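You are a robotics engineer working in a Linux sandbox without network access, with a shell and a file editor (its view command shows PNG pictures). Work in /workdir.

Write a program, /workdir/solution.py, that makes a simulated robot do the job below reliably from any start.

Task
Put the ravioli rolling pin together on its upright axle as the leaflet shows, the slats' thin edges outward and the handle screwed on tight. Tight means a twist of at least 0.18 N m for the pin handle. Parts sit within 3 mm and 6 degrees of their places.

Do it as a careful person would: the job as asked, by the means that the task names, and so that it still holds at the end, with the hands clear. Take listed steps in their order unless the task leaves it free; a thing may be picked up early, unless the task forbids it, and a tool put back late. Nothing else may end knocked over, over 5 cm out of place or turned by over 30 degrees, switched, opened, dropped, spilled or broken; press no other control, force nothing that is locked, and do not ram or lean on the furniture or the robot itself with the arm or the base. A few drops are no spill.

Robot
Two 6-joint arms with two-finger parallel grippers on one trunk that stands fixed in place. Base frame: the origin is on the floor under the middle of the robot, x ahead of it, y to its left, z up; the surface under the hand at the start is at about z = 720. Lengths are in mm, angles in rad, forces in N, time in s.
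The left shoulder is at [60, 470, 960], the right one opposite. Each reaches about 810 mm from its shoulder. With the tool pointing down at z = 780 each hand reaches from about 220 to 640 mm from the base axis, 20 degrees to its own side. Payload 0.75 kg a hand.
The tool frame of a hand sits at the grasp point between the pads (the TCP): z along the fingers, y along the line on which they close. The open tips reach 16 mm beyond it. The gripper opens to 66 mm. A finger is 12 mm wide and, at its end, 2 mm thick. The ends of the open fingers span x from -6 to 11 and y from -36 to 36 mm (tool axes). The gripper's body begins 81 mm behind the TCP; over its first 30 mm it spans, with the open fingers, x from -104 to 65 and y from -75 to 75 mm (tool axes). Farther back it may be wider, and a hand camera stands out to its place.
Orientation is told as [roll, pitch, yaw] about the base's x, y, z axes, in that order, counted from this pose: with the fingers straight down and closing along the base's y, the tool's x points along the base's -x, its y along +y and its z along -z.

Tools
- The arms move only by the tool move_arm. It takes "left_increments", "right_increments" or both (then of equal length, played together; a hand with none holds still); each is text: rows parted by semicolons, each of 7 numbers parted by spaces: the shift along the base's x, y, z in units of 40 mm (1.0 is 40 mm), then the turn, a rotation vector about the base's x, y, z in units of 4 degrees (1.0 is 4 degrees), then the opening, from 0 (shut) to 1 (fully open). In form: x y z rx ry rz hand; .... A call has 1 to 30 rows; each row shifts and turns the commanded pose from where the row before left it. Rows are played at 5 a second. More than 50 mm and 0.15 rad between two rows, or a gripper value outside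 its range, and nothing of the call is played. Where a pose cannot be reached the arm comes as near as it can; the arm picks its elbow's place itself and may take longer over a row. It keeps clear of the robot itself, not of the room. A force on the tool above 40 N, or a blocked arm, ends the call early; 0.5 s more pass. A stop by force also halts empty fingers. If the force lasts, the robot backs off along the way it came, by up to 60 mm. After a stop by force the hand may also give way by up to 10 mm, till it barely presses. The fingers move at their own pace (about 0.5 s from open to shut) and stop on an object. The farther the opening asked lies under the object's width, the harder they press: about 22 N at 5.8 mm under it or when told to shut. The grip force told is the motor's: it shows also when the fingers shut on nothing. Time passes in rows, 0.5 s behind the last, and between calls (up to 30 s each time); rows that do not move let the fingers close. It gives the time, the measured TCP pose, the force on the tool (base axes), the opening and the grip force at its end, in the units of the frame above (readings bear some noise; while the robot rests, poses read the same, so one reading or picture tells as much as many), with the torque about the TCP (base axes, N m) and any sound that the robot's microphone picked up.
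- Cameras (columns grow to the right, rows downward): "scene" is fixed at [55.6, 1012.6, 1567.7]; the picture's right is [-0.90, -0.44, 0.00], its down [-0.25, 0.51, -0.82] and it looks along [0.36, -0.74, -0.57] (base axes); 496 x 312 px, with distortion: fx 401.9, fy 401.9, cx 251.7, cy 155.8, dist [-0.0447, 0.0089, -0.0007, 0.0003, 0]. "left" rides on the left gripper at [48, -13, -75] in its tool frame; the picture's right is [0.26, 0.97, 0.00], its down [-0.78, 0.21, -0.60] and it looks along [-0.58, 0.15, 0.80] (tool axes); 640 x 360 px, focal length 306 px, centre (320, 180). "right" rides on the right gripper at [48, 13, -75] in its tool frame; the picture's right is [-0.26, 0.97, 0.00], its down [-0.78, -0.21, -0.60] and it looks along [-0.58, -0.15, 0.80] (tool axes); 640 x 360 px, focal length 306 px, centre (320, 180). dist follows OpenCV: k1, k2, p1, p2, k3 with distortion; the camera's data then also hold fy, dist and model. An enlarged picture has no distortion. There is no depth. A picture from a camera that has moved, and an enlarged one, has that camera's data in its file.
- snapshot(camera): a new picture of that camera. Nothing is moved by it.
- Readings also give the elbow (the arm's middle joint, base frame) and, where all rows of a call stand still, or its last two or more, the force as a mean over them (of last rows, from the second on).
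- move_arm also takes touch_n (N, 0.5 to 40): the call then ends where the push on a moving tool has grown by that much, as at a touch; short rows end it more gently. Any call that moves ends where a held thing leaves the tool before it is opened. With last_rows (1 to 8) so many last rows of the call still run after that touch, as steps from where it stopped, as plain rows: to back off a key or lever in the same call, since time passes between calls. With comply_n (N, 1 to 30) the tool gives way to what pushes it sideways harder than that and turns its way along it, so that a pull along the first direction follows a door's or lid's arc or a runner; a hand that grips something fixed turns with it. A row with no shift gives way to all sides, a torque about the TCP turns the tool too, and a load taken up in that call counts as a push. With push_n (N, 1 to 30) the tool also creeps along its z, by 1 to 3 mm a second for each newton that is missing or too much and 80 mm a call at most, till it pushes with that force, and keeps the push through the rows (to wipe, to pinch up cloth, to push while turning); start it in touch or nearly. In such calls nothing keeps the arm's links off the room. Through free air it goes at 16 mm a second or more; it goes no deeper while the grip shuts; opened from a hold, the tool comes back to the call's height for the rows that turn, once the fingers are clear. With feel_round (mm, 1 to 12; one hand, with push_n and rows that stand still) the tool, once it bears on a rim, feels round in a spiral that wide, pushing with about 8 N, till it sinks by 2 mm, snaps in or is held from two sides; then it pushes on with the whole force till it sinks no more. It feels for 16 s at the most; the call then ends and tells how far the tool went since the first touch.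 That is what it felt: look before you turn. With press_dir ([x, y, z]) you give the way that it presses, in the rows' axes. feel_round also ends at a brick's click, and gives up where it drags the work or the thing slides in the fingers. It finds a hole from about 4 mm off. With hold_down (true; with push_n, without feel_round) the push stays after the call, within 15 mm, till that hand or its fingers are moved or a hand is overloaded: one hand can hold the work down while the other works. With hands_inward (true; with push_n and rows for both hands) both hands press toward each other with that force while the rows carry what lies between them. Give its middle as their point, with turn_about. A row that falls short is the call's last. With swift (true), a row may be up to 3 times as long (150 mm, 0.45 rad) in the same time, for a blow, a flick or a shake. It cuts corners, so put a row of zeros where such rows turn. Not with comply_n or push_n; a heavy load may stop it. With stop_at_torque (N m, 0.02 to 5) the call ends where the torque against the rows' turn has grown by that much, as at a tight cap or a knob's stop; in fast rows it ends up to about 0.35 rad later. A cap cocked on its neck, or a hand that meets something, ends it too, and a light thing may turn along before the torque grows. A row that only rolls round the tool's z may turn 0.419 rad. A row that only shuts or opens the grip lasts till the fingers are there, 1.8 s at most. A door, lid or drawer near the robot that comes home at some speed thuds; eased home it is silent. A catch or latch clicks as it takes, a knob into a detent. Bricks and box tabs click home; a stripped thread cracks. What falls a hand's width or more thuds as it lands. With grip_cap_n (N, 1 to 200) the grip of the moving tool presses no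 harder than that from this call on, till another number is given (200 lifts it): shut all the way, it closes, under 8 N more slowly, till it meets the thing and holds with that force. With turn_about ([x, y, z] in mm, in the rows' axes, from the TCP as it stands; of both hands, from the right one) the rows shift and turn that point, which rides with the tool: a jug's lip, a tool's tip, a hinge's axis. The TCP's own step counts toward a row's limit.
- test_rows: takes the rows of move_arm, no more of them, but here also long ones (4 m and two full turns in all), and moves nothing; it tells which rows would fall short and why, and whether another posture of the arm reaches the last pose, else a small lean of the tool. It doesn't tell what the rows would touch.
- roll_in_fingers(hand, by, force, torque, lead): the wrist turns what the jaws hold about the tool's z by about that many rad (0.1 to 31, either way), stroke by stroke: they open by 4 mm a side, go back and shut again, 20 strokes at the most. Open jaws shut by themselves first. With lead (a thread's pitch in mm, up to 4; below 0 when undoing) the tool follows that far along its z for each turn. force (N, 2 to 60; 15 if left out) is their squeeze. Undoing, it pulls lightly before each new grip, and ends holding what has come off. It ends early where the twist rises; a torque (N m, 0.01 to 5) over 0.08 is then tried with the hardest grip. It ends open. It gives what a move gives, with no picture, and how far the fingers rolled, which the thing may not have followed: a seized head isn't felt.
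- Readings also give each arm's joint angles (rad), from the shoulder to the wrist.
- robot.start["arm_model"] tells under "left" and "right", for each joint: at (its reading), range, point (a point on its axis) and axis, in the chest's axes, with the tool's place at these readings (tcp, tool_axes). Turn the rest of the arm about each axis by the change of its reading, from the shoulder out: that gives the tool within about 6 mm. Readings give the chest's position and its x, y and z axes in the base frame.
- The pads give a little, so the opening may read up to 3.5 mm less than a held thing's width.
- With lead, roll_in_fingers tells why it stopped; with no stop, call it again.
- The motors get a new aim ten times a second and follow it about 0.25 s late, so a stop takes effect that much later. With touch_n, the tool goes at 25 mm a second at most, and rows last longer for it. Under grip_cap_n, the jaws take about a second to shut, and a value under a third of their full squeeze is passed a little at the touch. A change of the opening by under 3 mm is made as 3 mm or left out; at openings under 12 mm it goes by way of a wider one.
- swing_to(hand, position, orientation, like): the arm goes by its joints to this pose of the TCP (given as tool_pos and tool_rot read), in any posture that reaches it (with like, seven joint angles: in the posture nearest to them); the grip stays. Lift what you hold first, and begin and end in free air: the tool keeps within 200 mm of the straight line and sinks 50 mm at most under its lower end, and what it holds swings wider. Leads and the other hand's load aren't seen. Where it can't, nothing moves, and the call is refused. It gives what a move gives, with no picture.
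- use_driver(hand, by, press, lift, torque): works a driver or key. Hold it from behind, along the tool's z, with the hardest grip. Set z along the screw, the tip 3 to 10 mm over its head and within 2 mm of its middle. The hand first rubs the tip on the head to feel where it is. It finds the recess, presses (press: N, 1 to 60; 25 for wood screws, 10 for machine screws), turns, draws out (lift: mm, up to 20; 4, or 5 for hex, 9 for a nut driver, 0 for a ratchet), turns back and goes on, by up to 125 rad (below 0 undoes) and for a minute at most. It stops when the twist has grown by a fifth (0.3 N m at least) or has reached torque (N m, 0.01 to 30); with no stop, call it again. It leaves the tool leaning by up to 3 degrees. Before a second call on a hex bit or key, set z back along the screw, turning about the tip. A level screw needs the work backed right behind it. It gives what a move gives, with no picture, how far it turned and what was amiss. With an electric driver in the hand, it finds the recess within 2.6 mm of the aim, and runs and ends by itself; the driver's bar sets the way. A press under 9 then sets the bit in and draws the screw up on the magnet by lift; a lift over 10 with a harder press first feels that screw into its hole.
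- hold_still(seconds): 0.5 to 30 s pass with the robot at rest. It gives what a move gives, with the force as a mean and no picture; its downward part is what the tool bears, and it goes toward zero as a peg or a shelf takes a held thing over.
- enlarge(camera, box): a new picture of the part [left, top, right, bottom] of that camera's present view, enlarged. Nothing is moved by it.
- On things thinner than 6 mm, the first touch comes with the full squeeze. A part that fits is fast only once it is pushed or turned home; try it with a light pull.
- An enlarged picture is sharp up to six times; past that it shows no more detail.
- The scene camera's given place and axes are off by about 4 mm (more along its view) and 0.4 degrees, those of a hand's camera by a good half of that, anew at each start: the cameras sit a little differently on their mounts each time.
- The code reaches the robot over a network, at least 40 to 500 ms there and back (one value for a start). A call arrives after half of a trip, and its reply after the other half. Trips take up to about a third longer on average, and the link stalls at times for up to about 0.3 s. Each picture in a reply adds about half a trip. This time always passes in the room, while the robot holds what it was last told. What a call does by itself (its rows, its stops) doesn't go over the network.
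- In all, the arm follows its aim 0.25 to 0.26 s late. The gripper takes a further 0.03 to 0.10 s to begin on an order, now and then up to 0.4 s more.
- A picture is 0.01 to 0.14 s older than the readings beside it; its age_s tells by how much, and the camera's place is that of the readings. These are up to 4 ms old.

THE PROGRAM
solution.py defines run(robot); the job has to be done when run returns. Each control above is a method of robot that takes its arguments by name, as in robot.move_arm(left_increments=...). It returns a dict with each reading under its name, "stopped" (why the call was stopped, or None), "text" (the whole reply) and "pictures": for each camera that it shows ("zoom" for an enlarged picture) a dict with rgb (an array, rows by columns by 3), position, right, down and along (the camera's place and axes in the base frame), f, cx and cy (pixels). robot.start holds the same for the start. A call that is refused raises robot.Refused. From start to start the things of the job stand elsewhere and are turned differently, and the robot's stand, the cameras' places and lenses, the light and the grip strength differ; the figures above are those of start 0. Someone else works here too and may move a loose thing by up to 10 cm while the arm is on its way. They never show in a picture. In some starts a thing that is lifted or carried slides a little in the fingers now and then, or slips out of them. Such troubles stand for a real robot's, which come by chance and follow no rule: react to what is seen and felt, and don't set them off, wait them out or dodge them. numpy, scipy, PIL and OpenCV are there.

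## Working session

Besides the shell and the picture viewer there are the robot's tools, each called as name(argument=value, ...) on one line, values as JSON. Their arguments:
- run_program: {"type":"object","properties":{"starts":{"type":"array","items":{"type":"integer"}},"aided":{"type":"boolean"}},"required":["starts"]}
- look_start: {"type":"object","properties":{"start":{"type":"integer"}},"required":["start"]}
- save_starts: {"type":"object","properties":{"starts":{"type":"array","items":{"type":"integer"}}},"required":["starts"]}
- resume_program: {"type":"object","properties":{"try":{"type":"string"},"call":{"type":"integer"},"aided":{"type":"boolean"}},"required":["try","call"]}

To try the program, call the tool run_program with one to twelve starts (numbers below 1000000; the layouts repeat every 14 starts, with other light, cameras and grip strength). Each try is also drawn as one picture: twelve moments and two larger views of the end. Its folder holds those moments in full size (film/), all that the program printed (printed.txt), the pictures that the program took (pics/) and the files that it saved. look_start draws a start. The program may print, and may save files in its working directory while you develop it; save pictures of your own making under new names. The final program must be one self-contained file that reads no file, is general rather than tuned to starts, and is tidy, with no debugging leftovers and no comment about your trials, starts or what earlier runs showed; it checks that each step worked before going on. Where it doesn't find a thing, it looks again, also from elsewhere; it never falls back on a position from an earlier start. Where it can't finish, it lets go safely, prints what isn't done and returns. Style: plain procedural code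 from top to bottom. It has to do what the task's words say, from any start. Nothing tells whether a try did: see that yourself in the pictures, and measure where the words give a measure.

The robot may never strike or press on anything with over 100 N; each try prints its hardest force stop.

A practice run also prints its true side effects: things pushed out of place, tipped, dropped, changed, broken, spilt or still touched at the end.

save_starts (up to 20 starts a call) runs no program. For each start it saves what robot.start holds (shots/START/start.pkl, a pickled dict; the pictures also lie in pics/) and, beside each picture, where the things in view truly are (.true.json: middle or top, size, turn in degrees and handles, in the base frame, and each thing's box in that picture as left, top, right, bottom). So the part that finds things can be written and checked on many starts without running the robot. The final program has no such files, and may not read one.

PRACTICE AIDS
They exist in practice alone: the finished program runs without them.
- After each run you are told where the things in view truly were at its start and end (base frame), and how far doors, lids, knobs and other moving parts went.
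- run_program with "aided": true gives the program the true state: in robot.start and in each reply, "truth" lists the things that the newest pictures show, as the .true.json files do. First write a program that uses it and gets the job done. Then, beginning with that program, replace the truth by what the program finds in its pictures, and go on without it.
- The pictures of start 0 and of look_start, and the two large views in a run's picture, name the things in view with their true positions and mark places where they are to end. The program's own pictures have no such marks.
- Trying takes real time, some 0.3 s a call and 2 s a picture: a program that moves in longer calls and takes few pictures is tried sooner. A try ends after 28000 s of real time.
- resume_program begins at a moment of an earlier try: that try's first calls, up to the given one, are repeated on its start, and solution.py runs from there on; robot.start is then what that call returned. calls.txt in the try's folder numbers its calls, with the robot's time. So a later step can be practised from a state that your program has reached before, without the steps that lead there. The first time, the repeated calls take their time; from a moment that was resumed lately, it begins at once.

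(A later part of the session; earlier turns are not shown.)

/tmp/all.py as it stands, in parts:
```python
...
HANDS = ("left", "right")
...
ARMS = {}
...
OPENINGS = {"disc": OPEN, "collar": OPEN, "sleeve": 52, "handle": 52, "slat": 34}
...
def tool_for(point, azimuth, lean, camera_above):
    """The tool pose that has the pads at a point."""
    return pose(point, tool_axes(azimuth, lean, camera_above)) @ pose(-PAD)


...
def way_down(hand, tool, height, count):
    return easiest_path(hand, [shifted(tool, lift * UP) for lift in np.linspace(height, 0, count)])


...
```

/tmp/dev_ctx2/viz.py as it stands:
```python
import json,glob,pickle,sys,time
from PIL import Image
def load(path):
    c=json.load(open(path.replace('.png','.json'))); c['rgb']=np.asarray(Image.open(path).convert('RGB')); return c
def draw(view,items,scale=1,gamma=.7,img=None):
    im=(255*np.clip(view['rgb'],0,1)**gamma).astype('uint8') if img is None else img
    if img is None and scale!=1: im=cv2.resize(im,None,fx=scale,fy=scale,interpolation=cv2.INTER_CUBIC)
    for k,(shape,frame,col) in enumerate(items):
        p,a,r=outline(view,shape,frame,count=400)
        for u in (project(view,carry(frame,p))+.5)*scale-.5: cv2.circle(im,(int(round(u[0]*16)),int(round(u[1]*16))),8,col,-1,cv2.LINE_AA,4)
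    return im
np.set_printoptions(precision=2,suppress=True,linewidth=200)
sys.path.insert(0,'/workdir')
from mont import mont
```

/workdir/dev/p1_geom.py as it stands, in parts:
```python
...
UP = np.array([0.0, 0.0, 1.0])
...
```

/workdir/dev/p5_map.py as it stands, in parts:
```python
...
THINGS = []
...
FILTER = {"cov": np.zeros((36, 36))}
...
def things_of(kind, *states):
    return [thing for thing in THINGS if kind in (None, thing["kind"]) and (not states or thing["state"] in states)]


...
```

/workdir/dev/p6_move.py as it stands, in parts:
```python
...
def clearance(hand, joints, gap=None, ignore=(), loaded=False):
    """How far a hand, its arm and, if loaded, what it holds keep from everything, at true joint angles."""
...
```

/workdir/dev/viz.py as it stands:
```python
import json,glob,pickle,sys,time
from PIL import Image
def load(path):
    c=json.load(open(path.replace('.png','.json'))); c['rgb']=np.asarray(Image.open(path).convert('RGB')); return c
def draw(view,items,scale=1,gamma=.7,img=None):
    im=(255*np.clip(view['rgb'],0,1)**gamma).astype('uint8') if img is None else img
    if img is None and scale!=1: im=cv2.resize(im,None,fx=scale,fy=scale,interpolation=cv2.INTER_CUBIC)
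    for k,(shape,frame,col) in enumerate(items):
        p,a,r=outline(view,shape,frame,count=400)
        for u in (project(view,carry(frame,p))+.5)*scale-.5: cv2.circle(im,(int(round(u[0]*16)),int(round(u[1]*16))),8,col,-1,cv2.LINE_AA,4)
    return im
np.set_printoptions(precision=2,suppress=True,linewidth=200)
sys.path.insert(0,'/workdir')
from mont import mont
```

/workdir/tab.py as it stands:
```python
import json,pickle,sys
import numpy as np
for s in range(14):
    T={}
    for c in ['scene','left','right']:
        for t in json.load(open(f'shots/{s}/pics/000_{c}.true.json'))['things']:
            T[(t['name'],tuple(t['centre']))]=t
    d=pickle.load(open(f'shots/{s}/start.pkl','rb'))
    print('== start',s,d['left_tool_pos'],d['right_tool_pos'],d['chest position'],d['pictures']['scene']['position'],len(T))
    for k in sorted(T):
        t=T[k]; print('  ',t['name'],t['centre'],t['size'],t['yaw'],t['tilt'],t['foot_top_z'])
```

```bash
cd /workdir && cat dev/fake.py dev/t18.py dev/wrap.py build.sh; python3 tab.py
```

```text
# offline stand-in: perfect perception and a kinematic arm, to check the flow and the planning
import sys,json,pickle,time,traceback,glob as _g
for _f in sorted(_g.glob('/workdir/dev/p[0-9]_*.py')): exec(compile(open(_f).read(),_f,'exec'))
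np.set_printoptions(precision=1,suppress=True,linewidth=200)
S=int(sys.argv[1]); VERB=len(sys.argv)>2
KIND={'notched disc':'disc','spacer sleeve':'sleeve','long slat':'slat','end collar':'collar','pin handle':'handle','pin axle':'axle','slat holder':'holder'}
T={}
for c in ['scene','left','right']:
    for t in json.load(open(f'/workdir/shots/{S}/pics/000_{c}.true.json'))['things']: T[(t['name'],tuple(t['centre']))]=t
if S==7: T[('slat holder',())]=dict(name='slat holder',centre=[*np.mean([t['centre'][:2] for t in T.values() if t['name']=='long slat'],axis=0),747],yaw=159-270,tilt=0)
def say(*a):
    if VERB or a[0] in('TROUBLE','TROUBLE at the axle'): print('[%d %.0f]'%(R.n,R.t),*a)
    if a[0]=='TROUBLE':
        pickle.dump(dict(THINGS=THINGS,FILTER=FILTER,ARMS=ARMS),open('/tmp/trouble%d.pkl'%S,'wb')); R.troubles=getattr(R,'troubles',0)+1
        if R.troubles>2: raise KeyError('enough')
    if a[0] in('direct','seat'): R.notes.append('%s%.1f'%(a[1][:3] if a[0]=='direct' else '/',a[2] if a[0]=='direct' else a[1])+('d%d'%a[2] if a[0]=='seat' and a[2] else ''))
def mark(n): pass
def against_truth(): return ''
class Fake:
    class Refused(Exception): pass
    def __init__(s):
        s.start=pickle.load(open(f'/workdir/shots/{S}/start.pkl','rb')); s.last=dict(s.start); s.n=0; s.t=0; s.notes=[]; s.cmd={}; s.pics=0; s.strokes=0
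    def go(s,hand,q):
        j=s.j.get(hand,ARMS[hand]['joints']); d,u=leads(hand,q-leads(hand,q).mean(0))-ARMS[hand]['learnt']; s.j[hand]=np.clip(j,q-u,q-d); s.cmd[hand]=q
    j={}
    def reply(s,hand):
        t=forward(hand,s.j[hand])[0]; s.n+=1
        s.last.update({hand+'_tool_pos':t[:3,3],hand+'_tool_rot':Rotation.from_matrix(t[:3,:3]@TOOL_DOWN).as_euler('xyz'),hand+'_joint angles':np.insert(s.j[hand],2,0),'stopped':None})
        return dict(s.last)
    def swing_to(s,hand,position,like,orientation):
        s.go(hand,np.delete(like,2)); s.t+=2; return s.reply(hand)
    def move_arm(s,**k):
        (key,rows),=k.items(); hand=key.split('_')[0]; rows=np.array([r.split() for r in rows.split(';')],float); assert len(rows)<=30
        for r in rows:
            assert np.linalg.norm(r[:3])<1.25 and np.radians(4*np.linalg.norm(r[3:6]))<.15,r
            t=forward(hand,s.cmd[hand])[0]; t=pose(t[:3,3]+40*r[:3],Rotation.from_rotvec(np.radians(4*r[3:6])).as_matrix()@t[:3,:3])
            s.go(hand,nearest_posture(hand,t,s.cmd[hand]))
        gap=rows[-1,6]*OPEN; p=carry(forward(hand,s.j[hand])[0],PAD)
        if gap==0:
            if load_of(hand): gap=WIDTHS[load_of(hand)['kind']]-1.3
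            else:
                q=carry(inverse(axle_pose()),p)
                near=[t for t in things_of(None,'loose','stored')+things_of('handle') if min(block_distance(carry(inverse(t['frame']),p),b) for b in BLOCKS[t['kind']])<4]
                gap=WIDTHS[near[0]['kind']]-1.3 if near else (56.7 if q[2]<110 else 6.6) if np.hypot(*q[:2])<8 else 0
                if near and near[0]['state']=='placed':
                    s.strokes+=1; s.last['left_ft_torque']=[0,0,.6*(s.strokes>24)]
        s.last[hand+'_finger_gap']=gap; s.t+=.2*len(rows)+1
        return s.reply(hand)
def take_picture(robot,hand,point=None,radius=0): robot.pics+=1; robot.t+=.55; return None
def observe(hand,view,thing):
    thing['missed']=0; return True
def observe_fingers(*a): pass
def find_facing(view,slat):
    y=np.radians([t['yaw'] for t in T.values() if t['name']=='long slat'][0]); slat['frame']=pose(slat['frame'][:3,3],turn(2,y)); slat['facing']=True
def discover(hand,view):
    if THINGS: return
    for t in T.values():
        k=KIND.get(t['name']); c=np.array(t['centre'],float)
        if not k: continue
        if k in('axle','holder'): c[2]=720
        f=pose(c,turn(2,np.radians(t['yaw']))@(turn(1,np.radians(91.5)) if t['tilt']>45 else np.eye(3)))
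        put(dict(kind=k,state='fixed' if k in('axle','holder') else 'stored' if k=='slat' else 'loose',facing=k!='slat'),f,doubts(1,.01))
    if missing_kinds(): print('layout lacks',missing_kinds())
    for k in missing_kinds():
        if k=='slat':
            for x,y in HOLDER_SOCKETS:
                f=things_of('holder')[0]['frame']@pose([x,y,84])
                if min(np.linalg.norm(f[:3,3]-o['frame'][:3,3]) for o in things_of('slat'))>9: put(dict(kind=k,state='stored',facing=False),f,doubts(1,.01))
        while len(things_of(k))<WANTED[k]: put(dict(kind=k,state='loose'),pose([300+60*len(things_of(k)),-380,720+HALF_LENGTHS[k]]),doubts(1,.01))
R=Fake(); t0=time.process_time()
if 'HOOK' in globals(): HOOK()
try: run(R)
except Exception: traceback.print_exc()
print('start',S,'calls',R.n,'pics',R.pics,'sim',round(R.t),'cpu',round(time.process_time()-t0),' '.join(R.notes))
exec(open('/workdir/dev/lib.py').read())
np.set_printoptions(precision=2,suppress=True,linewidth=200)
S,kind=int(sys.argv[1]),sys.argv[2]
d=pickle.load(open('/tmp/trouble%d.pkl'%S,'rb')); THINGS[:]=d['THINGS']; FILTER.update(d['FILTER']); ARMS.update(d['ARMS'])
for t in things_of(kind,'loose','stored'):
  for hand in HANDS:
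    o=[]
    for tool in grips(t):
        lift=lift_for(t); ease,path=way_down(hand,tool,lift,int(lift/12))
        if ease>0:
            room=clearance(hand,path,OPENINGS[kind],[t]); o.append((round(min(room.min(),room[0]-12),1),round(room.min(),1),round(room[0],1),round(ease,2),round(np.degrees(np.arctan2(tool[1,2],tool[0,2]))),round(np.degrees(np.arccos(-tool[2,2]))),bool(tool[2,0]>0)))
    print(t['frame'][:3,3],hand,len(o),[tuple(float(x) for x in e) for e in sorted(o,reverse=True)[:5]])


# ---------------------------------------------------------------- development harness
import pickle, time, sys, traceback
np.set_printoptions(precision=1, suppress=True, linewidth=200)
KIND={'notched disc':'disc','spacer sleeve':'sleeve','long slat':'slat','end collar':'collar','pin handle':'handle','pin axle':'axle','slat holder':'holder'}
class Rec:
    def __init__(s,robot): s.r=robot; s.start=robot.start; s.Refused=robot.Refused; s.log=[]; s.n=0; s.t=0; s.truth=[]
    def __getattr__(s,n):
        def f(**k):
            s.n+=1
            try: r=getattr(s.r,n)(**k)
            except s.Refused as e:
                say('REFUSED',n,str(e)[:150]); raise
            s.t=r.get('t',s.t); s.truth=r.get('truth') or s.truth; s.last=r
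            if r.get('stopped'): say('STOPPED',n,r['stopped'])
            if 't' in r:
                extra=[l for l in r['text'].split('\n') if l.strip() and l.split(':')[0] not in r]
                if extra: say('TEXT',n,' | '.join(extra)[:300])
            s.log.append((s.n,n,k,{a:b for a,b in r.items() if a not in('pictures','text')}))
            return r
        return f
REC=[None]; LINES=[]; VIEWS=[]
def say(*a):
    LINES.append('[%d %.0fs] '%(REC[0].n,REC[0].t)+' '.join('%.2f'%x if isinstance(x,float) else str(x) for x in a))
def state(): return dict(THINGS=THINGS,FILTER=FILTER,ARMS=ARMS,start=REC[0].start,n=REC[0].n)
def mark(name):
    say('MARK',name); pickle.dump(state(),open('state_%s.pkl'%name,'wb'))
def restore(path):
    d=pickle.load(open(path,'rb')); THINGS[:]=d['THINGS']; FILTER.update(d['FILTER']); ARMS.update(d['ARMS']); REC[0].start=d['start']; REC[0].n=d['n']
    for t in things_of(None,'placed'):
        if 'seat' not in t:
            f=inverse(axle_pose())@t['frame']; t['seat']=pose([0,0,4*round(f[2,3]/4)],np.round(f[:3,:3]) if t['kind']=='disc' else f[:3,:3])
def against_truth():
    o=[]
    for t in REC[0].truth:
        k=KIND.get(t['name']); c=np.array(t['centre'],float)
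        if k is None or not things_of(k): continue
        if k in('axle','holder'): c[2]=720
        e=min((thing_pose(x)[:3,3]-c for x in things_of(k)),key=np.linalg.norm); o.append('%s%s'%(k[:3],e.round().astype(int).tolist()))
    return ' '.join(o).replace(', ',',')
_take_picture=take_picture
def take_picture(robot,hand,point=None,radius=0):
    v=_take_picture(robot,hand,point,radius); flush_view()
    pic=dict(list(REC[0].last['pictures'].values())[0]); pic['rgb']=cv2.imencode('.jpg',np.ascontiguousarray(pic['rgb']),[1,96,cv2.IMWRITE_JPEG_SAMPLING_FACTOR,cv2.IMWRITE_JPEG_SAMPLING_FACTOR_444])[1]
    st=dict(state(),start=None,pic=pic,hand=hand)
    VIEWS.append((REC[0].n,hand,v,pickle.dumps(st))); return v
def flush_view():
    while VIEWS:
        n,hand,v,st=VIEWS.pop()
        im=(255*np.clip(v['rgb'],0,1)**.7).astype('uint8')
        for shape,frame,col in v.get('drawn',[]):
            p=outline(v,shape,frame,v.get('blockers',()),count=300)[0]
            for u in project(v,carry(frame,p)): cv2.circle(im,(int(round(u[0]*16)),int(round(u[1]*16))),6,col,-1,cv2.LINE_AA,4)
        cv2.putText(im,'%d %s'%(n,hand),(5,18),0,.6,(255,255,0),1)
        cv2.imwrite('v%04d.jpg'%n,im[...,::-1]); open('v%04d.pkl'%n,'wb').write(st)
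_observe=observe; _fit_shape=fit_shape; LASTFIT=[None]
def fit_shape(*a,**k):
    LASTFIT[0]=_fit_shape(*a,**k); return LASTFIT[0]
def observe(hand,view,thing,*a,**k):
    g=seen_from(hand,thing)[0]; r=_observe(hand,view,thing,*a,**k); f=LASTFIT[0]
    if r is not None:
        view.setdefault('drawn',[]).append((SHAPES[thing['kind']],seen_from(hand,thing)[0],(0,255,0) if r else (255,0,0)))
        d=offset(g,f['frame'])
        if view['f']>320 or not r or thing['hand']: say('  obs',hand[0],thing['kind'],thing['state'],r,'share',float(f['share']),f['count'],d[:3],np.degrees(d[3:]))
    return r
_settle=settle
def settle(robot,hand,goal,within,point,upward=1.):
    n=REC[0].n; d=distance_to(hand,goal,point,upward); _settle(robot,hand,goal,within,point,upward); say('  settle',d,'->',distance_to(hand,goal,point,upward),'in',REC[0].n-n)
_run=run
def run(robot):
    robot=REC[0]=Rec(robot); t0=time.process_time()
    try: (dev_run if 'dev_run' in globals() else _run)(robot)
    except Exception: say(traceback.format_exc())
    flush_view(); say('cpu',time.process_time()-t0)
    pickle.dump(robot.log,open('log.pkl','wb')); open('say.txt','w').write('\n'.join(LINES)+'\n'); print(*LINES[-3:],sep='\n')
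#!/bin/bash
# build.sh            -> final program;  build.sh dev [x.py] -> with logging harness (and an experiment)
cd /workdir
cat dev/p[0-9]_*.py > /tmp/all.py
if [ "$1" = dev ]; then cat /tmp/all.py dev/wrap.py $2 > solution.py; else grep -v '^ *\(say\|mark\)(' /tmp/all.py > solution.py; fi
python3 -m py_compile solution.py && (python3 -m pyflakes solution.py 2>/dev/null | head); wc -l solution.py
== start 0 [342.1, 241.9, 1085.0] [283.0, -53.8, 1060.7] [0.0, -0.1, 960.0] [  55.6 1012.6 1567.7] 15
   end collar [670.0, 119.0, 724.0] [58.0, 58.0, 8.0] 34.0 0 [720.0, 728.0]
   long slat [477.0, 152.0, 804.0] [14.0, 11.0, 152.0] -180.0 0 [728.0, 879.0]
   long slat [477.0, 208.0, 804.0] [14.0, 11.0, 152.0] -180.0 0 [728.0, 879.0]
   long slat [533.0, 152.0, 804.0] [14.0, 11.0, 152.0] -180.0 0 [728.0, 879.0]
   long slat [533.0, 208.0, 804.0] [14.0, 11.0, 152.0] -180.0 0 [728.0, 879.0]
   notched disc [329.0, -289.0, 724.0] [58.0, 58.0, 8.0] -2.0 0 [720.0, 728.0]
   notched disc [343.0, -105.0, 724.0] [58.0, 58.0, 8.0] 101.0 0 [720.0, 728.0]
   notched disc [476.0, -106.0, 724.0] [58.0, 58.0, 8.0] -47.0 0 [720.0, 728.0]
   notched disc [579.0, -175.0, 724.0] [58.0, 58.0, 8.0] 169.0 0 [720.0, 728.0]
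   pin axle [535.0, 20.0, 859.0] [58.0, 58.0, 262.0] -90.0 0 [728.0, 990.0]
   pin handle [351.0, 142.0, 734.0] [30.0, 30.0, 80.0] 177.0 92 [718.0, 750.0]
   slat holder [505.0, 180.0, 747.0] [100.0, 100.0, 55.0] -90.0 0 [720.0, 775.0]
   spacer sleeve [251.0, 324.0, 740.0] [28.0, 28.0, 40.0] 158.0 0 [720.0, 760.0]
   spacer sleeve [562.0, 340.0, 740.0] [28.0, 28.0, 40.0] -32.0 0 [720.0, 760.0]
   spacer sleeve [676.0, 270.0, 740.0] [28.0, 28.0, 40.0] 97.0 0 [720.0, 760.0]
== start 1 [293.6, 198.8, 1109.0] [287.6, -10.8, 1065.7] [-0.2, 0.1, 959.9] [ 198.6  835.1 1431. ] 15
   end collar [540.0, 390.0, 724.0] [58.0, 58.0, 8.0] -14.0 0 [720.0, 728.0]
   long slat [484.0, 139.0, 804.0] [14.0, 11.0, 152.0] 179.0 0 [728.0, 879.0]
   long slat [485.0, 195.0, 804.0] [14.0, 11.0, 152.0] 179.0 0 [728.0, 879.0]
   long slat [540.0, 139.0, 804.0] [14.0, 11.0, 152.0] 179.0 0 [728.0, 879.0]
   long slat [541.0, 195.0, 804.0] [14.0, 11.0, 152.0] 179.0 0 [728.0, 879.0]
   notched disc [289.0, -7.0, 724.0] [58.0, 58.0, 8.0] 142.0 0 [720.0, 728.0]
   notched disc [391.0, 98.0, 724.0] [58.0, 58.0, 8.0] 46.0 0 [720.0, 728.0]
   notched disc [448.0, -110.0, 724.0] [58.0, 58.0, 8.0] 158.0 0 [720.0, 728.0]
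   notched disc [555.0, -200.0, 724.0] [58.0, 58.0, 8.0] 17.0 0 [720.0, 728.0]
   pin axle [535.0, 20.0, 859.0] [58.0, 58.0, 262.0] -90.0 0 [728.0, 990.0]
   pin handle [471.0, 291.0, 734.0] [30.0, 30.0, 80.0] 139.0 92 [718.0, 750.0]
   slat holder [512.0, 167.0, 747.0] [100.0, 100.0, 55.0] -91.0 0 [720.0, 775.0]
   spacer sleeve [337.0, 176.0, 740.0] [28.0, 28.0, 40.0] -109.0 0 [720.0, 760.0]
   spacer sleeve [343.0, 391.0, 740.0] [28.0, 28.0, 40.0] -31.0 0 [720.0, 760.0]
   spacer sleeve [628.0, 177.0, 740.0] [28.0, 28.0, 40.0] 146.0 0 [720.0, 760.0]
== start 2 [342.9, 331.4, 1050.2] [349.1, -42.9, 1021.9] [0.0, -0.0, 959.9] [-239.7  918.5 2295.2] 14
   end collar [509.0, 409.0, 724.0] [58.0, 58.0, 8.0] 148.0 0 [720.0, 728.0]
   long slat [435.0, 246.0, 804.0] [14.0, 11.0, 152.0] 165.0 0 [728.0, 879.0]
   long slat [450.0, 300.0, 804.0] [14.0, 11.0, 152.0] 165.0 0 [728.0, 879.0]
   long slat [504.0, 285.0, 804.0] [14.0, 11.0, 152.0] 165.0 0 [728.0, 879.0]
   notched disc [359.0, 43.0, 724.0] [58.0, 58.0, 8.0] 146.0 0 [720.0, 728.0]
   notched disc [365.0, -265.0, 724.0] [58.0, 58.0, 8.0] -75.0 0 [720.0, 728.0]
   notched disc [496.0, -71.0, 724.0] [58.0, 58.0, 8.0] 28.0 0 [720.0, 728.0]
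   notched disc [627.0, 264.0, 724.0] [58.0, 58.0, 8.0] -132.0 0 [720.0, 728.0]
   pin axle [535.0, 70.0, 859.0] [58.0, 58.0, 262.0] -90.0 0 [728.0, 990.0]
   pin handle [368.0, 493.0, 734.0] [30.0, 30.0, 80.0] -169.0 92 [718.0, 750.0]
   slat holder [470.0, 265.0, 747.0] [100.0, 100.0, 55.0] -105.0 0 [720.0, 775.0]
   spacer sleeve [357.0, 135.0, 740.0] [28.0, 28.0, 40.0] -157.0 0 [720.0, 760.0]
   spacer sleeve [587.0, 435.0, 740.0] [28.0, 28.0, 40.0] -13.0 0 [720.0, 760.0]
   spacer sleeve [614.0, 169.0, 740.0] [28.0, 28.0, 40.0] 51.0 0 [720.0, 760.0]
== start 3 [365.3, 203.5, 1024.2] [344.0, -74.5, 1022.9] [0.1, 0.1, 960.1] [ -10.6  821.5 1413.9] 15
   end collar [498.0, 461.0, 724.0] [58.0, 58.0, 8.0] 133.0 0 [720.0, 728.0]
   long slat [527.0, 166.0, 804.0] [14.0, 11.0, 152.0] 159.0 0 [728.0, 879.0]
   long slat [546.0, 218.0, 804.0] [14.0, 11.0, 152.0] 159.0 0 [728.0, 879.0]
   long slat [579.0, 146.0, 804.0] [14.0, 11.0, 152.0] 159.0 0 [728.0, 879.0]
   long slat [599.0, 199.0, 804.0] [14.0, 11.0, 152.0] 159.0 0 [728.0, 879.0]
   notched disc [316.0, 22.0, 724.0] [58.0, 58.0, 8.0] 140.0 0 [720.0, 728.0]
   notched disc [385.0, -330.0, 724.0] [58.0, 58.0, 8.0] -64.0 0 [720.0, 728.0]
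   notched disc [495.0, -99.0, 724.0] [58.0, 58.0, 8.0] 27.0 0 [720.0, 728.0]
   notched disc [509.0, -194.0, 724.0] [58.0, 58.0, 8.0] 99.0 0 [720.0, 728.0]
   pin axle [535.0, 20.0, 859.0] [58.0, 58.0, 262.0] -90.0 0 [728.0, 990.0]
   pin handle [613.0, 349.0, 734.0] [30.0, 30.0, 80.0] -43.0 92 [718.0, 750.0]
   slat holder [563.0, 182.0, 747.0] [100.0, 100.0, 55.0] -111.0 0 [720.0, 775.0]
   spacer sleeve [311.0, 215.0, 740.0] [28.0, 28.0, 40.0] 178.0 0 [720.0, 760.0]
   spacer sleeve [434.0, 199.0, 740.0] [28.0, 28.0, 40.0] 72.0 0 [720.0, 760.0]
   spacer sleeve [468.0, 148.0, 740.0] [28.0, 28.0, 40.0] -7.0 0 [720.0, 760.0]
== start 4 [380.9, 332.5, 1084.2] [349.9, -37.6, 1022.1] [0.1, -0.0, 959.9] [ 478.1 -653.8 1462.1] 15
   end collar [411.0, -8.0, 724.0] [58.0, 58.0, 8.0] -1.0 0 [720.0, 728.0]
   long slat [504.0, 219.0, 804.0] [14.0, 11.0, 152.0] -172.0 0 [728.0, 879.0]
   long slat [512.0, 164.0, 804.0] [14.0, 11.0, 152.0] -172.0 0 [728.0, 879.0]
   long slat [559.0, 227.0, 804.0] [14.0, 11.0, 152.0] -172.0 0 [728.0, 879.0]
   long slat [568.0, 172.0, 804.0] [14.0, 11.0, 152.0] -172.0 0 [728.0, 879.0]
   notched disc [306.0, -89.0, 724.0] [58.0, 58.0, 8.0] 80.0 0 [720.0, 728.0]
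   notched disc [378.0, 134.0, 724.0] [58.0, 58.0, 8.0] -108.0 0 [720.0, 728.0]
   notched disc [401.0, -200.0, 724.0] [58.0, 58.0, 8.0] 162.0 0 [720.0, 728.0]
   notched disc [533.0, -130.0, 724.0] [58.0, 58.0, 8.0] -179.0 0 [720.0, 728.0]
   pin axle [535.0, 20.0, 859.0] [58.0, 58.0, 262.0] -90.0 0 [728.0, 990.0]
   pin handle [294.0, 305.0, 734.0] [30.0, 30.0, 80.0] -14.0 92 [718.0, 750.0]
   slat holder [536.0, 196.0, 747.0] [100.0, 100.0, 55.0] -82.0 0 [720.0, 775.0]
   spacer sleeve [261.0, 213.0, 740.0] [28.0, 28.0, 40.0] 9.0 0 [720.0, 760.0]
   spacer sleeve [455.0, 332.0, 740.0] [28.0, 28.0, 40.0] 3.0 0 [720.0, 760.0]
   spacer sleeve [612.0, 372.0, 740.0] [28.0, 28.0, 40.0] 21.0 0 [720.0, 760.0]
== start 5 [296.0, 195.2, 1126.4] [277.9, -78.2, 1084.2] [-0.1, -0.0, 959.9] [  69.3 1045.9 1717.5] 15
   end collar [506.0, 339.0, 724.0] [58.0, 58.0, 8.0] 118.0 0 [720.0, 728.0]
   long slat [455.0, 134.0, 804.0] [14.0, 11.0, 152.0] 170.0 0 [728.0, 879.0]
   long slat [465.0, 189.0, 804.0] [14.0, 11.0, 152.0] 170.0 0 [728.0, 879.0]
   long slat [511.0, 124.0, 804.0] [14.0, 11.0, 152.0] 170.0 0 [728.0, 879.0]
   long slat [520.0, 180.0, 804.0] [14.0, 11.0, 152.0] 170.0 0 [728.0, 879.0]
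   notched disc [309.0, -32.0, 724.0] [58.0, 58.0, 8.0] 175.0 0 [720.0, 728.0]
   notched disc [421.0, -16.0, 724.0] [58.0, 58.0, 8.0] -26.0 0 [720.0, 728.0]
   notched disc [451.0, -119.0, 724.0] [58.0, 58.0, 8.0] 105.0 0 [720.0, 728.0]
   notched disc [460.0, -269.0, 724.0] [58.0, 58.0, 8.0] -140.0 0 [720.0, 728.0]
   pin axle [535.0, 20.0, 859.0] [58.0, 58.0, 262.0] -90.0 0 [728.0, 990.0]
   pin handle [627.0, 148.0, 734.0] [30.0, 30.0, 80.0] -40.0 92 [718.0, 750.0]
   slat holder [488.0, 157.0, 747.0] [100.0, 100.0, 55.0] -100.0 0 [720.0, 775.0]
   spacer sleeve [315.0, 126.0, 740.0] [28.0, 28.0, 40.0] 166.0 0 [720.0, 760.0]
   spacer sleeve [607.0, 415.0, 740.0] [28.0, 28.0, 40.0] 1.0 0 [720.0, 760.0]
   spacer sleeve [631.0, 328.0, 740.0] [28.0, 28.0, 40.0] 124.0 0 [720.0, 760.0]
== start 6 [325.7, 137.5, 1023.9] [264.1, -117.1, 1067.8] [0.0, 0.2, 960.0] [ 189.3  792.8 1484.7] 15
   end collar [624.0, 85.0, 724.0] [58.0, 58.0, 8.0] -88.0 0 [720.0, 728.0]
   long slat [453.0, 168.0, 804.0] [14.0, 11.0, 152.0] -171.0 0 [728.0, 879.0]
   long slat [461.0, 113.0, 804.0] [14.0, 11.0, 152.0] -171.0 0 [728.0, 879.0]
   long slat [508.0, 176.0, 804.0] [14.0, 11.0, 152.0] -171.0 0 [728.0, 879.0]
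   long slat [517.0, 121.0, 804.0] [14.0, 11.0, 152.0] -171.0 0 [728.0, 879.0]
   notched disc [316.0, -98.0, 724.0] [58.0, 58.0, 8.0] 18.0 0 [720.0, 728.0]
   notched disc [402.0, -17.0, 724.0] [58.0, 58.0, 8.0] -179.0 0 [720.0, 728.0]
   notched disc [527.0, -130.0, 724.0] [58.0, 58.0, 8.0] -49.0 0 [720.0, 728.0]
   notched disc [688.0, -168.0, 724.0] [58.0, 58.0, 8.0] -77.0 0 [720.0, 728.0]
   pin axle [535.0, 20.0, 859.0] [58.0, 58.0, 262.0] -90.0 0 [728.0, 990.0]
   pin handle [322.0, 103.0, 734.0] [30.0, 30.0, 80.0] 95.0 92 [718.0, 750.0]
   slat holder [485.0, 144.0, 747.0] [100.0, 100.0, 55.0] -81.0 0 [720.0, 775.0]
   spacer sleeve [365.0, 204.0, 740.0] [28.0, 28.0, 40.0] -105.0 0 [720.0, 760.0]
   spacer sleeve [605.0, 344.0, 740.0] [28.0, 28.0, 40.0] 46.0 0 [720.0, 760.0]
   spacer sleeve [609.0, 190.0, 740.0] [28.0, 28.0, 40.0] 19.0 0 [720.0, 760.0]
== start 7 [291.0, 749.4, 1015.3] [281.9, -59.1, 1050.1] [-0.1, 0.0, 960.1] [ 256.4 -675.  1478.6] 14
   end collar [300.0, 213.0, 724.0] [58.0, 58.0, 8.0] -143.0 0 [720.0, 728.0]
   long slat [535.0, 252.0, 804.0] [14.0, 11.0, 152.0] 159.0 0 [728.0, 879.0]
   long slat [555.0, 305.0, 804.0] [14.0, 11.0, 152.0] 159.0 0 [728.0, 879.0]
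   long slat [587.0, 232.0, 804.0] [14.0, 11.0, 152.0] 159.0 0 [728.0, 879.0]
   long slat [607.0, 284.0, 804.0] [14.0, 11.0, 152.0] 159.0 0 [728.0, 879.0]
   notched disc [343.0, 64.0, 724.0] [58.0, 58.0, 8.0] -105.0 0 [720.0, 728.0]
   notched disc [345.0, -59.0, 724.0] [58.0, 58.0, 8.0] 104.0 0 [720.0, 728.0]
   notched disc [427.0, -175.0, 724.0] [58.0, 58.0, 8.0] 45.0 0 [720.0, 728.0]
   notched disc [600.0, -309.0, 724.0] [58.0, 58.0, 8.0] -70.0 0 [720.0, 728.0]
   pin axle [535.0, 70.0, 859.0] [58.0, 58.0, 262.0] -90.0 0 [728.0, 990.0]
   pin handle [420.0, 191.0, 734.0] [30.0, 30.0, 80.0] -155.0 92 [718.0, 750.0]
   spacer sleeve [526.0, 444.0, 740.0] [28.0, 28.0, 40.0] 144.0 0 [720.0, 760.0]
   spacer sleeve [560.0, 552.0, 740.0] [28.0, 28.0, 40.0] 6.0 0 [720.0, 760.0]
   spacer sleeve [562.0, 383.0, 740.0] [28.0, 28.0, 40.0] -161.0 0 [720.0, 760.0]
== start 8 [337.1, 247.8, 1066.7] [283.5, -52.6, 1065.9] [0.2, -0.1, 960.1] [ 379.8  896.5 1458.8] 15
   end collar [628.0, 107.0, 724.0] [58.0, 58.0, 8.0] -32.0 0 [720.0, 728.0]
   long slat [466.0, 168.0, 804.0] [14.0, 11.0, 152.0] 180.0 0 [728.0, 879.0]
   long slat [466.0, 224.0, 804.0] [14.0, 11.0, 152.0] 180.0 0 [728.0, 879.0]
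   long slat [522.0, 168.0, 804.0] [14.0, 11.0, 152.0] 180.0 0 [728.0, 879.0]
   long slat [522.0, 224.0, 804.0] [14.0, 11.0, 152.0] 180.0 0 [728.0, 879.0]
   notched disc [363.0, -234.0, 724.0] [58.0, 58.0, 8.0] 46.0 0 [720.0, 728.0]
   notched disc [481.0, -100.0, 724.0] [58.0, 58.0, 8.0] -96.0 0 [720.0, 728.0]
   notched disc [614.0, -311.0, 724.0] [58.0, 58.0, 8.0] 171.0 0 [720.0, 728.0]
   notched disc [628.0, -96.0, 724.0] [58.0, 58.0, 8.0] -81.0 0 [720.0, 728.0]
   pin axle [535.0, 20.0, 859.0] [58.0, 58.0, 262.0] -90.0 0 [728.0, 990.0]
   pin handle [470.0, 477.0, 734.0] [30.0, 30.0, 80.0] -60.0 92 [718.0, 750.0]
   slat holder [494.0, 196.0, 747.0] [100.0, 100.0, 55.0] -90.0 0 [720.0, 775.0]
   spacer sleeve [389.0, 322.0, 740.0] [28.0, 28.0, 40.0] 76.0 0 [720.0, 760.0]
   spacer sleeve [438.0, 105.0, 740.0] [28.0, 28.0, 40.0] -133.0 0 [720.0, 760.0]
   spacer sleeve [501.0, 305.0, 740.0] [28.0, 28.0, 40.0] -69.0 0 [720.0, 760.0]
== start 9 [288.5, 206.0, 1140.2] [338.5, -97.7, 1023.3] [-0.0, -0.1, 959.9] [ 240.2 -746.2 1445.2] 15
   end collar [392.0, 285.0, 724.0] [58.0, 58.0, 8.0] -15.0 0 [720.0, 728.0]
   long slat [488.0, 161.0, 804.0] [14.0, 11.0, 152.0] 143.0 0 [728.0, 879.0]
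   long slat [522.0, 206.0, 804.0] [14.0, 11.0, 152.0] 143.0 0 [728.0, 879.0]
   long slat [533.0, 127.0, 804.0] [14.0, 11.0, 152.0] 143.0 0 [728.0, 879.0]
   long slat [566.0, 172.0, 804.0] [14.0, 11.0, 152.0] 143.0 0 [728.0, 879.0]
   notched disc [365.0, -207.0, 724.0] [58.0, 58.0, 8.0] -65.0 0 [720.0, 728.0]
   notched disc [374.0, -36.0, 724.0] [58.0, 58.0, 8.0] 179.0 0 [720.0, 728.0]
   notched disc [524.0, -314.0, 724.0] [58.0, 58.0, 8.0] -144.0 0 [720.0, 728.0]
   notched disc [578.0, -125.0, 724.0] [58.0, 58.0, 8.0] -97.0 0 [720.0, 728.0]
   pin axle [535.0, 20.0, 859.0] [58.0, 58.0, 262.0] -90.0 0 [728.0, 990.0]
   pin handle [548.0, 281.0, 734.0] [30.0, 30.0, 80.0] 174.0 92 [718.0, 750.0]
   slat holder [527.0, 167.0, 747.0] [100.0, 100.0, 55.0] -127.0 0 [720.0, 775.0]
   spacer sleeve [384.0, 118.0, 740.0] [28.0, 28.0, 40.0] -138.0 0 [720.0, 760.0]
   spacer sleeve [527.0, 366.0, 740.0] [28.0, 28.0, 40.0] 164.0 0 [720.0, 760.0]
   spacer sleeve [645.0, 355.0, 740.0] [28.0, 28.0, 40.0] 0.0 0 [720.0, 760.0]
== start 10 [352.1, 224.5, 1024.4] [278.4, -75.8, 1067.0] [-0.1, 0.1, 960.2] [ -88.4 1093.9 1564.3] 15
   end collar [634.0, 134.0, 724.0] [58.0, 58.0, 8.0] 116.0 0 [720.0, 728.0]
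   long slat [479.0, 174.0, 804.0] [14.0, 11.0, 152.0] 177.0 0 [728.0, 879.0]
   long slat [482.0, 230.0, 804.0] [14.0, 11.0, 152.0] 177.0 0 [728.0, 879.0]
   long slat [535.0, 172.0, 804.0] [14.0, 11.0, 152.0] 177.0 0 [728.0, 879.0]
   long slat [537.0, 228.0, 804.0] [14.0, 11.0, 152.0] 177.0 0 [728.0, 879.0]
   notched disc [349.0, -58.0, 724.0] [58.0, 58.0, 8.0] -156.0 0 [720.0, 728.0]
   notched disc [358.0, 47.0, 724.0] [58.0, 58.0, 8.0] 30.0 0 [720.0, 728.0]
   notched disc [424.0, -239.0, 724.0] [58.0, 58.0, 8.0] -176.0 0 [720.0, 728.0]
   notched disc [634.0, -252.0, 724.0] [58.0, 58.0, 8.0] -37.0 0 [720.0, 728.0]
   pin axle [535.0, 20.0, 859.0] [58.0, 58.0, 262.0] -90.0 0 [728.0, 990.0]
   pin handle [561.0, 368.0, 734.0] [30.0, 30.0, 80.0] -153.0 92 [718.0, 750.0]
   slat holder [508.0, 201.0, 747.0] [100.0, 100.0, 55.0] -93.0 0 [720.0, 775.0]
   spacer sleeve [386.0, 254.0, 740.0] [28.0, 28.0, 40.0] -43.0 0 [720.0, 760.0]
   spacer sleeve [475.0, 341.0, 740.0] [28.0, 28.0, 40.0] 27.0 0 [720.0, 760.0]
   spacer sleeve [617.0, 459.0, 740.0] [28.0, 28.0, 40.0] 77.0 0 [720.0, 760.0]
== start 11 [349.3, 231.2, 1075.8] [286.2, -32.8, 1065.1] [-0.0, 0.1, 960.1] [ 216.2 -554.5 1550. ] 15
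   end collar [631.0, 376.0, 724.0] [58.0, 58.0, 8.0] -34.0 0 [720.0, 728.0]
   long slat [477.0, 202.0, 804.0] [14.0, 11.0, 152.0] 180.0 0 [728.0, 879.0]
   long slat [477.0, 258.0, 804.0] [14.0, 11.0, 152.0] 180.0 0 [728.0, 879.0]
   long slat [533.0, 202.0, 804.0] [14.0, 11.0, 152.0] 180.0 0 [728.0, 879.0]
   long slat [533.0, 258.0, 804.0] [14.0, 11.0, 152.0] 180.0 0 [728.0, 879.0]
   notched disc [234.0, -153.0, 724.0] [58.0, 58.0, 8.0] -26.0 0 [720.0, 728.0]
   notched disc [392.0, -107.0, 724.0] [58.0, 58.0, 8.0] -36.0 0 [720.0, 728.0]
   notched disc [399.0, 85.0, 724.0] [58.0, 58.0, 8.0] -165.0 0 [720.0, 728.0]
   notched disc [580.0, -34.0, 724.0] [58.0, 58.0, 8.0] 29.0 0 [720.0, 728.0]
   pin axle [535.0, 70.0, 859.0] [58.0, 58.0, 262.0] -90.0 0 [728.0, 990.0]
   pin handle [621.0, 246.0, 734.0] [30.0, 30.0, 80.0] 28.0 92 [718.0, 750.0]
   slat holder [505.0, 230.0, 747.0] [100.0, 100.0, 55.0] -90.0 0 [720.0, 775.0]
   spacer sleeve [412.0, 219.0, 740.0] [28.0, 28.0, 40.0] -86.0 0 [720.0, 760.0]
   spacer sleeve [481.0, 493.0, 740.0] [28.0, 28.0, 40.0] -98.0 0 [720.0, 760.0]
   spacer sleeve [670.0, 127.0, 740.0] [28.0, 28.0, 40.0] 22.0 0 [720.0, 760.0]
== start 12 [304.7, 180.6, 1089.4] [335.0, -110.7, 1023.6] [0.0, -0.1, 960.2] [  61.2  796.2 1448.8] 15
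   end collar [561.0, 361.0, 724.0] [58.0, 58.0, 8.0] 66.0 0 [720.0, 728.0]
   long slat [489.0, 190.0, 804.0] [14.0, 11.0, 152.0] -146.0 0 [728.0, 879.0]
   long slat [520.0, 143.0, 804.0] [14.0, 11.0, 152.0] -146.0 0 [728.0, 879.0]
   long slat [535.0, 221.0, 804.0] [14.0, 11.0, 152.0] -146.0 0 [728.0, 879.0]
   long slat [566.0, 174.0, 804.0] [14.0, 11.0, 152.0] -146.0 0 [728.0, 879.0]
   notched disc [318.0, -147.0, 724.0] [58.0, 58.0, 8.0] 62.0 0 [720.0, 728.0]
   notched disc [348.0, 49.0, 724.0] [58.0, 58.0, 8.0] 86.0 0 [720.0, 728.0]
   notched disc [556.0, -278.0, 724.0] [58.0, 58.0, 8.0] -169.0 0 [720.0, 728.0]
   notched disc [575.0, -115.0, 724.0] [58.0, 58.0, 8.0] 100.0 0 [720.0, 728.0]
   pin axle [535.0, 20.0, 859.0] [58.0, 58.0, 262.0] -90.0 0 [728.0, 990.0]
   pin handle [292.0, 197.0, 734.0] [30.0, 30.0, 80.0] 75.0 92 [718.0, 750.0]
   slat holder [527.0, 182.0, 747.0] [100.0, 100.0, 55.0] -56.0 0 [720.0, 775.0]
   spacer sleeve [405.0, 300.0, 740.0] [28.0, 28.0, 40.0] 12.0 0 [720.0, 760.0]
   spacer sleeve [645.0, 128.0, 740.0] [28.0, 28.0, 40.0] 126.0 0 [720.0, 760.0]
   spacer sleeve [657.0, 283.0, 740.0] [28.0, 28.0, 40.0] 78.0 0 [720.0, 760.0]
== start 13 [347.7, 233.2, 1025.0] [277.9, -78.2, 1060.6] [-0.0, 0.1, 960.0] [ 272.9 -637.2 1481.5] 15
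   end collar [441.0, 298.0, 724.0] [58.0, 58.0, 8.0] -111.0 0 [720.0, 728.0]
   long slat [561.0, 188.0, 804.0] [14.0, 11.0, 152.0] -143.0 0 [728.0, 879.0]
   long slat [595.0, 144.0, 804.0] [14.0, 11.0, 152.0] -143.0 0 [728.0, 879.0]
   long slat [605.0, 222.0, 804.0] [14.0, 11.0, 152.0] -143.0 0 [728.0, 879.0]
   long slat [639.0, 178.0, 804.0] [14.0, 11.0, 152.0] -143.0 0 [728.0, 879.0]
   notched disc [339.0, -44.0, 724.0] [58.0, 58.0, 8.0] -113.0 0 [720.0, 728.0]
   notched disc [436.0, -20.0, 724.0] [58.0, 58.0, 8.0] -173.0 0 [720.0, 728.0]
   notched disc [500.0, -215.0, 724.0] [58.0, 58.0, 8.0] 145.0 0 [720.0, 728.0]
   notched disc [644.0, -230.0, 724.0] [58.0, 58.0, 8.0] -135.0 0 [720.0, 728.0]
   pin axle [535.0, 20.0, 859.0] [58.0, 58.0, 262.0] -90.0 0 [728.0, 990.0]
   pin handle [499.0, 396.0, 734.0] [30.0, 30.0, 80.0] -6.0 92 [718.0, 750.0]
   slat holder [600.0, 183.0, 747.0] [100.0, 100.0, 55.0] -53.0 0 [720.0, 775.0]
   spacer sleeve [464.0, 459.0, 740.0] [28.0, 28.0, 40.0] 21.0 0 [720.0, 760.0]
   spacer sleeve [466.0, 185.0, 740.0] [28.0, 28.0, 40.0] 2.0 0 [720.0, 760.0]
   spacer sleeve [650.0, 440.0, 740.0] [28.0, 28.0, 40.0] 21.0 0 [720.0, 760.0]
```

```bash
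cd /workdir && ls /tmp/trouble*.pkl; cat dev/lib.py; cat > dev/t19.py <<'E'
exec(open('/workdir/dev/lib.py').read())
np.set_printoptions(precision=2,suppress=True,linewidth=200)
S,kind=int(sys.argv[1]),sys.argv[2]
d=pickle.load(open('/tmp/trouble%d.pkl'%S,'rb')); THINGS[:]=d['THINGS']; FILTER.update(d['FILTER']); ARMS.update(d['ARMS'])
for t in things_of(kind,'loose'):
  for hand in HANDS:
    o=[]
    for az,lean,cam,h in itertools.product(range(-180,180,5),range(15,75,5),(True,False),(5,14) if kind=='sleeve' else (1,)):
        tool=tool_for(t['frame'][:3,3]+h*UP,np.radians(az),np.radians(lean),cam)
        ease,path=way_down(hand,tool,50,6)
        if ease>0:
            room=clearance(hand,path,OPENINGS[kind],[t]); o.append((round(room[:-1].min(),1),round(room[-1],1),round(room[0],1),round(ease,2),az,lean,cam,h))
    print(t['frame'][:3,3],hand,len(o))
    for e in sorted(o,reverse=True,key=lambda e:(min(e[0],8),e[3]))[:8]: print('   ',tuple(float(x) for x in e))
E
export OMP_NUM_THREADS=1; for a in "12 sleeve" "1 sleeve" "6 collar" "10 collar"; do echo == $a; python3 dev/t19.py $a; done
```

```text
/tmp/trouble1.pkl
/tmp/trouble10.pkl
/tmp/trouble12.pkl
/tmp/trouble3.pkl
/tmp/trouble6.pkl
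/tmp/trouble7.pkl
/tmp/trouble9.pkl
import glob as _g
for _f in sorted(_g.glob('/workdir/dev/p[0-9]_*.py'))+['/workdir/dev/viz.py']: exec(compile(open(_f).read(),_f,'exec'))
def say(*a): print(*a)
def mark(n): pass
def at(run,n):
    """restore the state at picture n of a run; gives hand, view"""
    d=sorted(glob.glob('/workdir/runs/%s*'%run))[-1]; st=pickle.load(open(d+'/v%04d.pkl'%n,'rb'))
    THINGS[:]=st['THINGS']; FILTER.update(st['FILTER']); ARMS.update(st['ARMS'])
    if 'pic' in st: p=dict(st['pic'],rgb=cv2.imdecode(st['pic']['rgb'],1)); h=st['hand']
    else:
        f=sorted(glob.glob(d+'/pics/*.png'))[sorted(glob.glob(d+'/v*.pkl')).index(d+'/v%04d.pkl'%n)]; p=load(f); h=min(HANDS,key=lambda h:np.linalg.norm(camera_pose(h)[:3,3]-p['position']))
    v=prepare(p); v['grey']=ARMS[h]['grey']; return h,v
def fit_params(make,p0,sd,items,rounds=(10,6,4,3,3),show=True):
    """items: (view, frame, spread, blockers)"""
    from scipy.spatial import cKDTree
    p=np.array(p0,float); frames=[it[1] for it in items]; n=len(p)
    for reach in rounds:
        sh=make(p); shs=[make(p+.05*e) for e in np.eye(n)]
        H=np.zeros((n+6*len(items),)*2); g=np.zeros(len(H)); H[:n,:n]=np.diag(1/np.square(sd)); g[:n]=(p0-p)/np.square(sd); rms=[]
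        for k,(v,f0,sp,bl) in enumerate(items):
            f=frames[k]; P,A,R=outline(v,sh,f,bl,600); u,N=edge_normals(v,f,P,A)
            pl,stg=edge_candidates(dict(v,grey=-1),u,N,R,reach); sup=stg/(1+(pl/(.5*reach))**2); j=sup.argmax(1); m=pl[np.arange(len(j)),j]; w=sup.max(1)/(1+(m/(.35*reach))**2)
            J=np.zeros((len(P),len(H))); J[:,n+6*k:n+6*k+6]=np.einsum('ni,nij->nj',N,pixel_slopes(v,f,P))
            e0=sh['edges']; d=e0[:,1]-e0[:,0]; t=np.clip(np.einsum('nej,ej->ne',P[:,None]-e0[:,0],d)/(d*d).sum(1),0,1)
            i=np.linalg.norm(P[:,None]-e0[:,0]-t[...,None]*d,axis=2).argmin(1); t=t[np.arange(len(i)),i][:,None]
            for a,s2 in enumerate(shs):
                e=s2['edges']
                if len(e)==len(e0): J[:,a]=np.einsum('ij,ij->i',project(v,carry(f,e[i,0]*(1-t)+e[i,1]*t))-u,N)/.05
            w=w*.3; H+=J.T@(w[:,None]*J); g+=J.T@(w*m); s=slice(n+6*k,n+6*k+6); H[s,s]+=np.linalg.inv(sp); g[s]+=np.linalg.solve(sp,offset(f,f0)); rms.append(np.median(abs(m)))
        x=np.linalg.solve(H,g); p=p+x[:n]; frames=[nudge(f,x[n+6*k:n+6*k+6]) for k,f in enumerate(frames)]
    print(p,'\n sd',np.sqrt(np.diag(np.linalg.inv(H))[:n]),'\n',np.array(rms))
    if show: mont([draw(it[0],[(make(p),f,(0,255,0))],gamma=.55) for it,f in zip(items,frames)],'pics/m.png',2,640)
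    return p,frames
def item(run,n,pick,extra=.3):
    h,v=at(run,n); t=pick(); g,S=seen_from(h,t); return v,g,S@FILTER['cov']@S.T+doubts(extra,.002),blockers_for(h,t)
== 12 sleeve
[645. 128. 740.] left 542
    (-8.6, -9.5, -3.7, 0.23, -55.0, 30.0, 0.0, 14.0)
    (-9.5, -9.5, -7.6, 0.17, -55.0, 30.0, 0.0, 5.0)
    (-10.9, -10.9, -5.9, 0.12, -60.0, 30.0, 0.0, 14.0)
    (-10.9, -10.9, -5.9, 0.11, 0.0, 30.0, 0.0, 14.0)
    (-11.2, -11.2, -6.1, 0.22, -5.0, 30.0, 0.0, 14.0)
    (-11.2, -11.2, -10.8, 0.16, -5.0, 30.0, 0.0, 5.0)
    (-12.0, -13.0, -8.4, 0.3, -10.0, 30.0, 0.0, 14.0)
    (-12.1, -12.1, -12.1, 0.28, -55.0, 30.0, 1.0, 14.0)
[645. 128. 740.] right 0
== 1 sleeve
[628. 177. 740.] left 990
    (9.4, 1.9, 9.7, 0.39, -80.0, 45.0, 0.0, 14.0)
    (10.5, 4.7, 12.6, 0.21, -85.0, 40.0, 1.0, 14.0)
    (10.2, 7.4, 12.7, 0.21, -85.0, 40.0, 0.0, 14.0)
    (8.0, 3.3, 12.9, 0.2, -85.0, 45.0, 1.0, 14.0)
    (11.4, 5.3, 13.6, 0.2, -85.0, 45.0, 0.0, 14.0)
    (8.7, 3.6, 15.3, 0.17, -85.0, 50.0, 0.0, 14.0)
    (8.0, 3.3, 10.8, 0.14, -85.0, 40.0, 0.0, 5.0)
    (6.4, 2.7, 17.4, 0.11, -85.0, 55.0, 0.0, 14.0)
[628. 177. 740.] right 0
== 6 collar
[624.  85. 724.] left 188
    (2.4, -3.6, 2.5, 0.1, -45.0, 30.0, 0.0, 1.0)
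    (-2.6, -8.4, -2.4, 0.13, -40.0, 30.0, 0.0, 1.0)
    (-5.1, -7.3, 6.3, 0.29, -45.0, 35.0, 0.0, 1.0)
    (-5.5, -6.4, 13.0, 0.25, -50.0, 35.0, 0.0, 1.0)
    (-6.8, -7.4, 15.3, 0.13, -65.0, 40.0, 1.0, 1.0)
    (-7.3, -11.8, -7.0, 0.14, -35.0, 30.0, 0.0, 1.0)
    (-7.6, -7.6, 22.7, 0.11, -65.0, 40.0, 0.0, 1.0)
    (-8.4, -8.4, 6.1, 0.19, -65.0, 45.0, 1.0, 1.0)
[624.  85. 724.] right 0
== 10 collar
[634. 134. 724.] left 281
    (6.0, -3.4, 39.0, 0.16, -45.0, 25.0, 0.0, 1.0)
    (5.3, -4.6, 41.5, 0.2, -40.0, 25.0, 0.0, 1.0)
    (5.2, -4.8, 36.7, 0.23, -30.0, 25.0, 0.0, 1.0)
    (5.2, -4.8, 40.1, 0.22, -35.0, 25.0, 0.0, 1.0)
    (5.2, -4.8, 33.6, 0.22, -25.0, 25.0, 0.0, 1.0)
    (5.2, -4.8, 28.8, 0.2, -20.0, 25.0, 0.0, 1.0)
    (5.2, -4.8, 24.6, 0.16, -15.0, 25.0, 0.0, 1.0)
    (5.2, -4.8, 21.2, 0.11, -10.0, 25.0, 0.0, 1.0)
[634. 134. 724.] right 0
```

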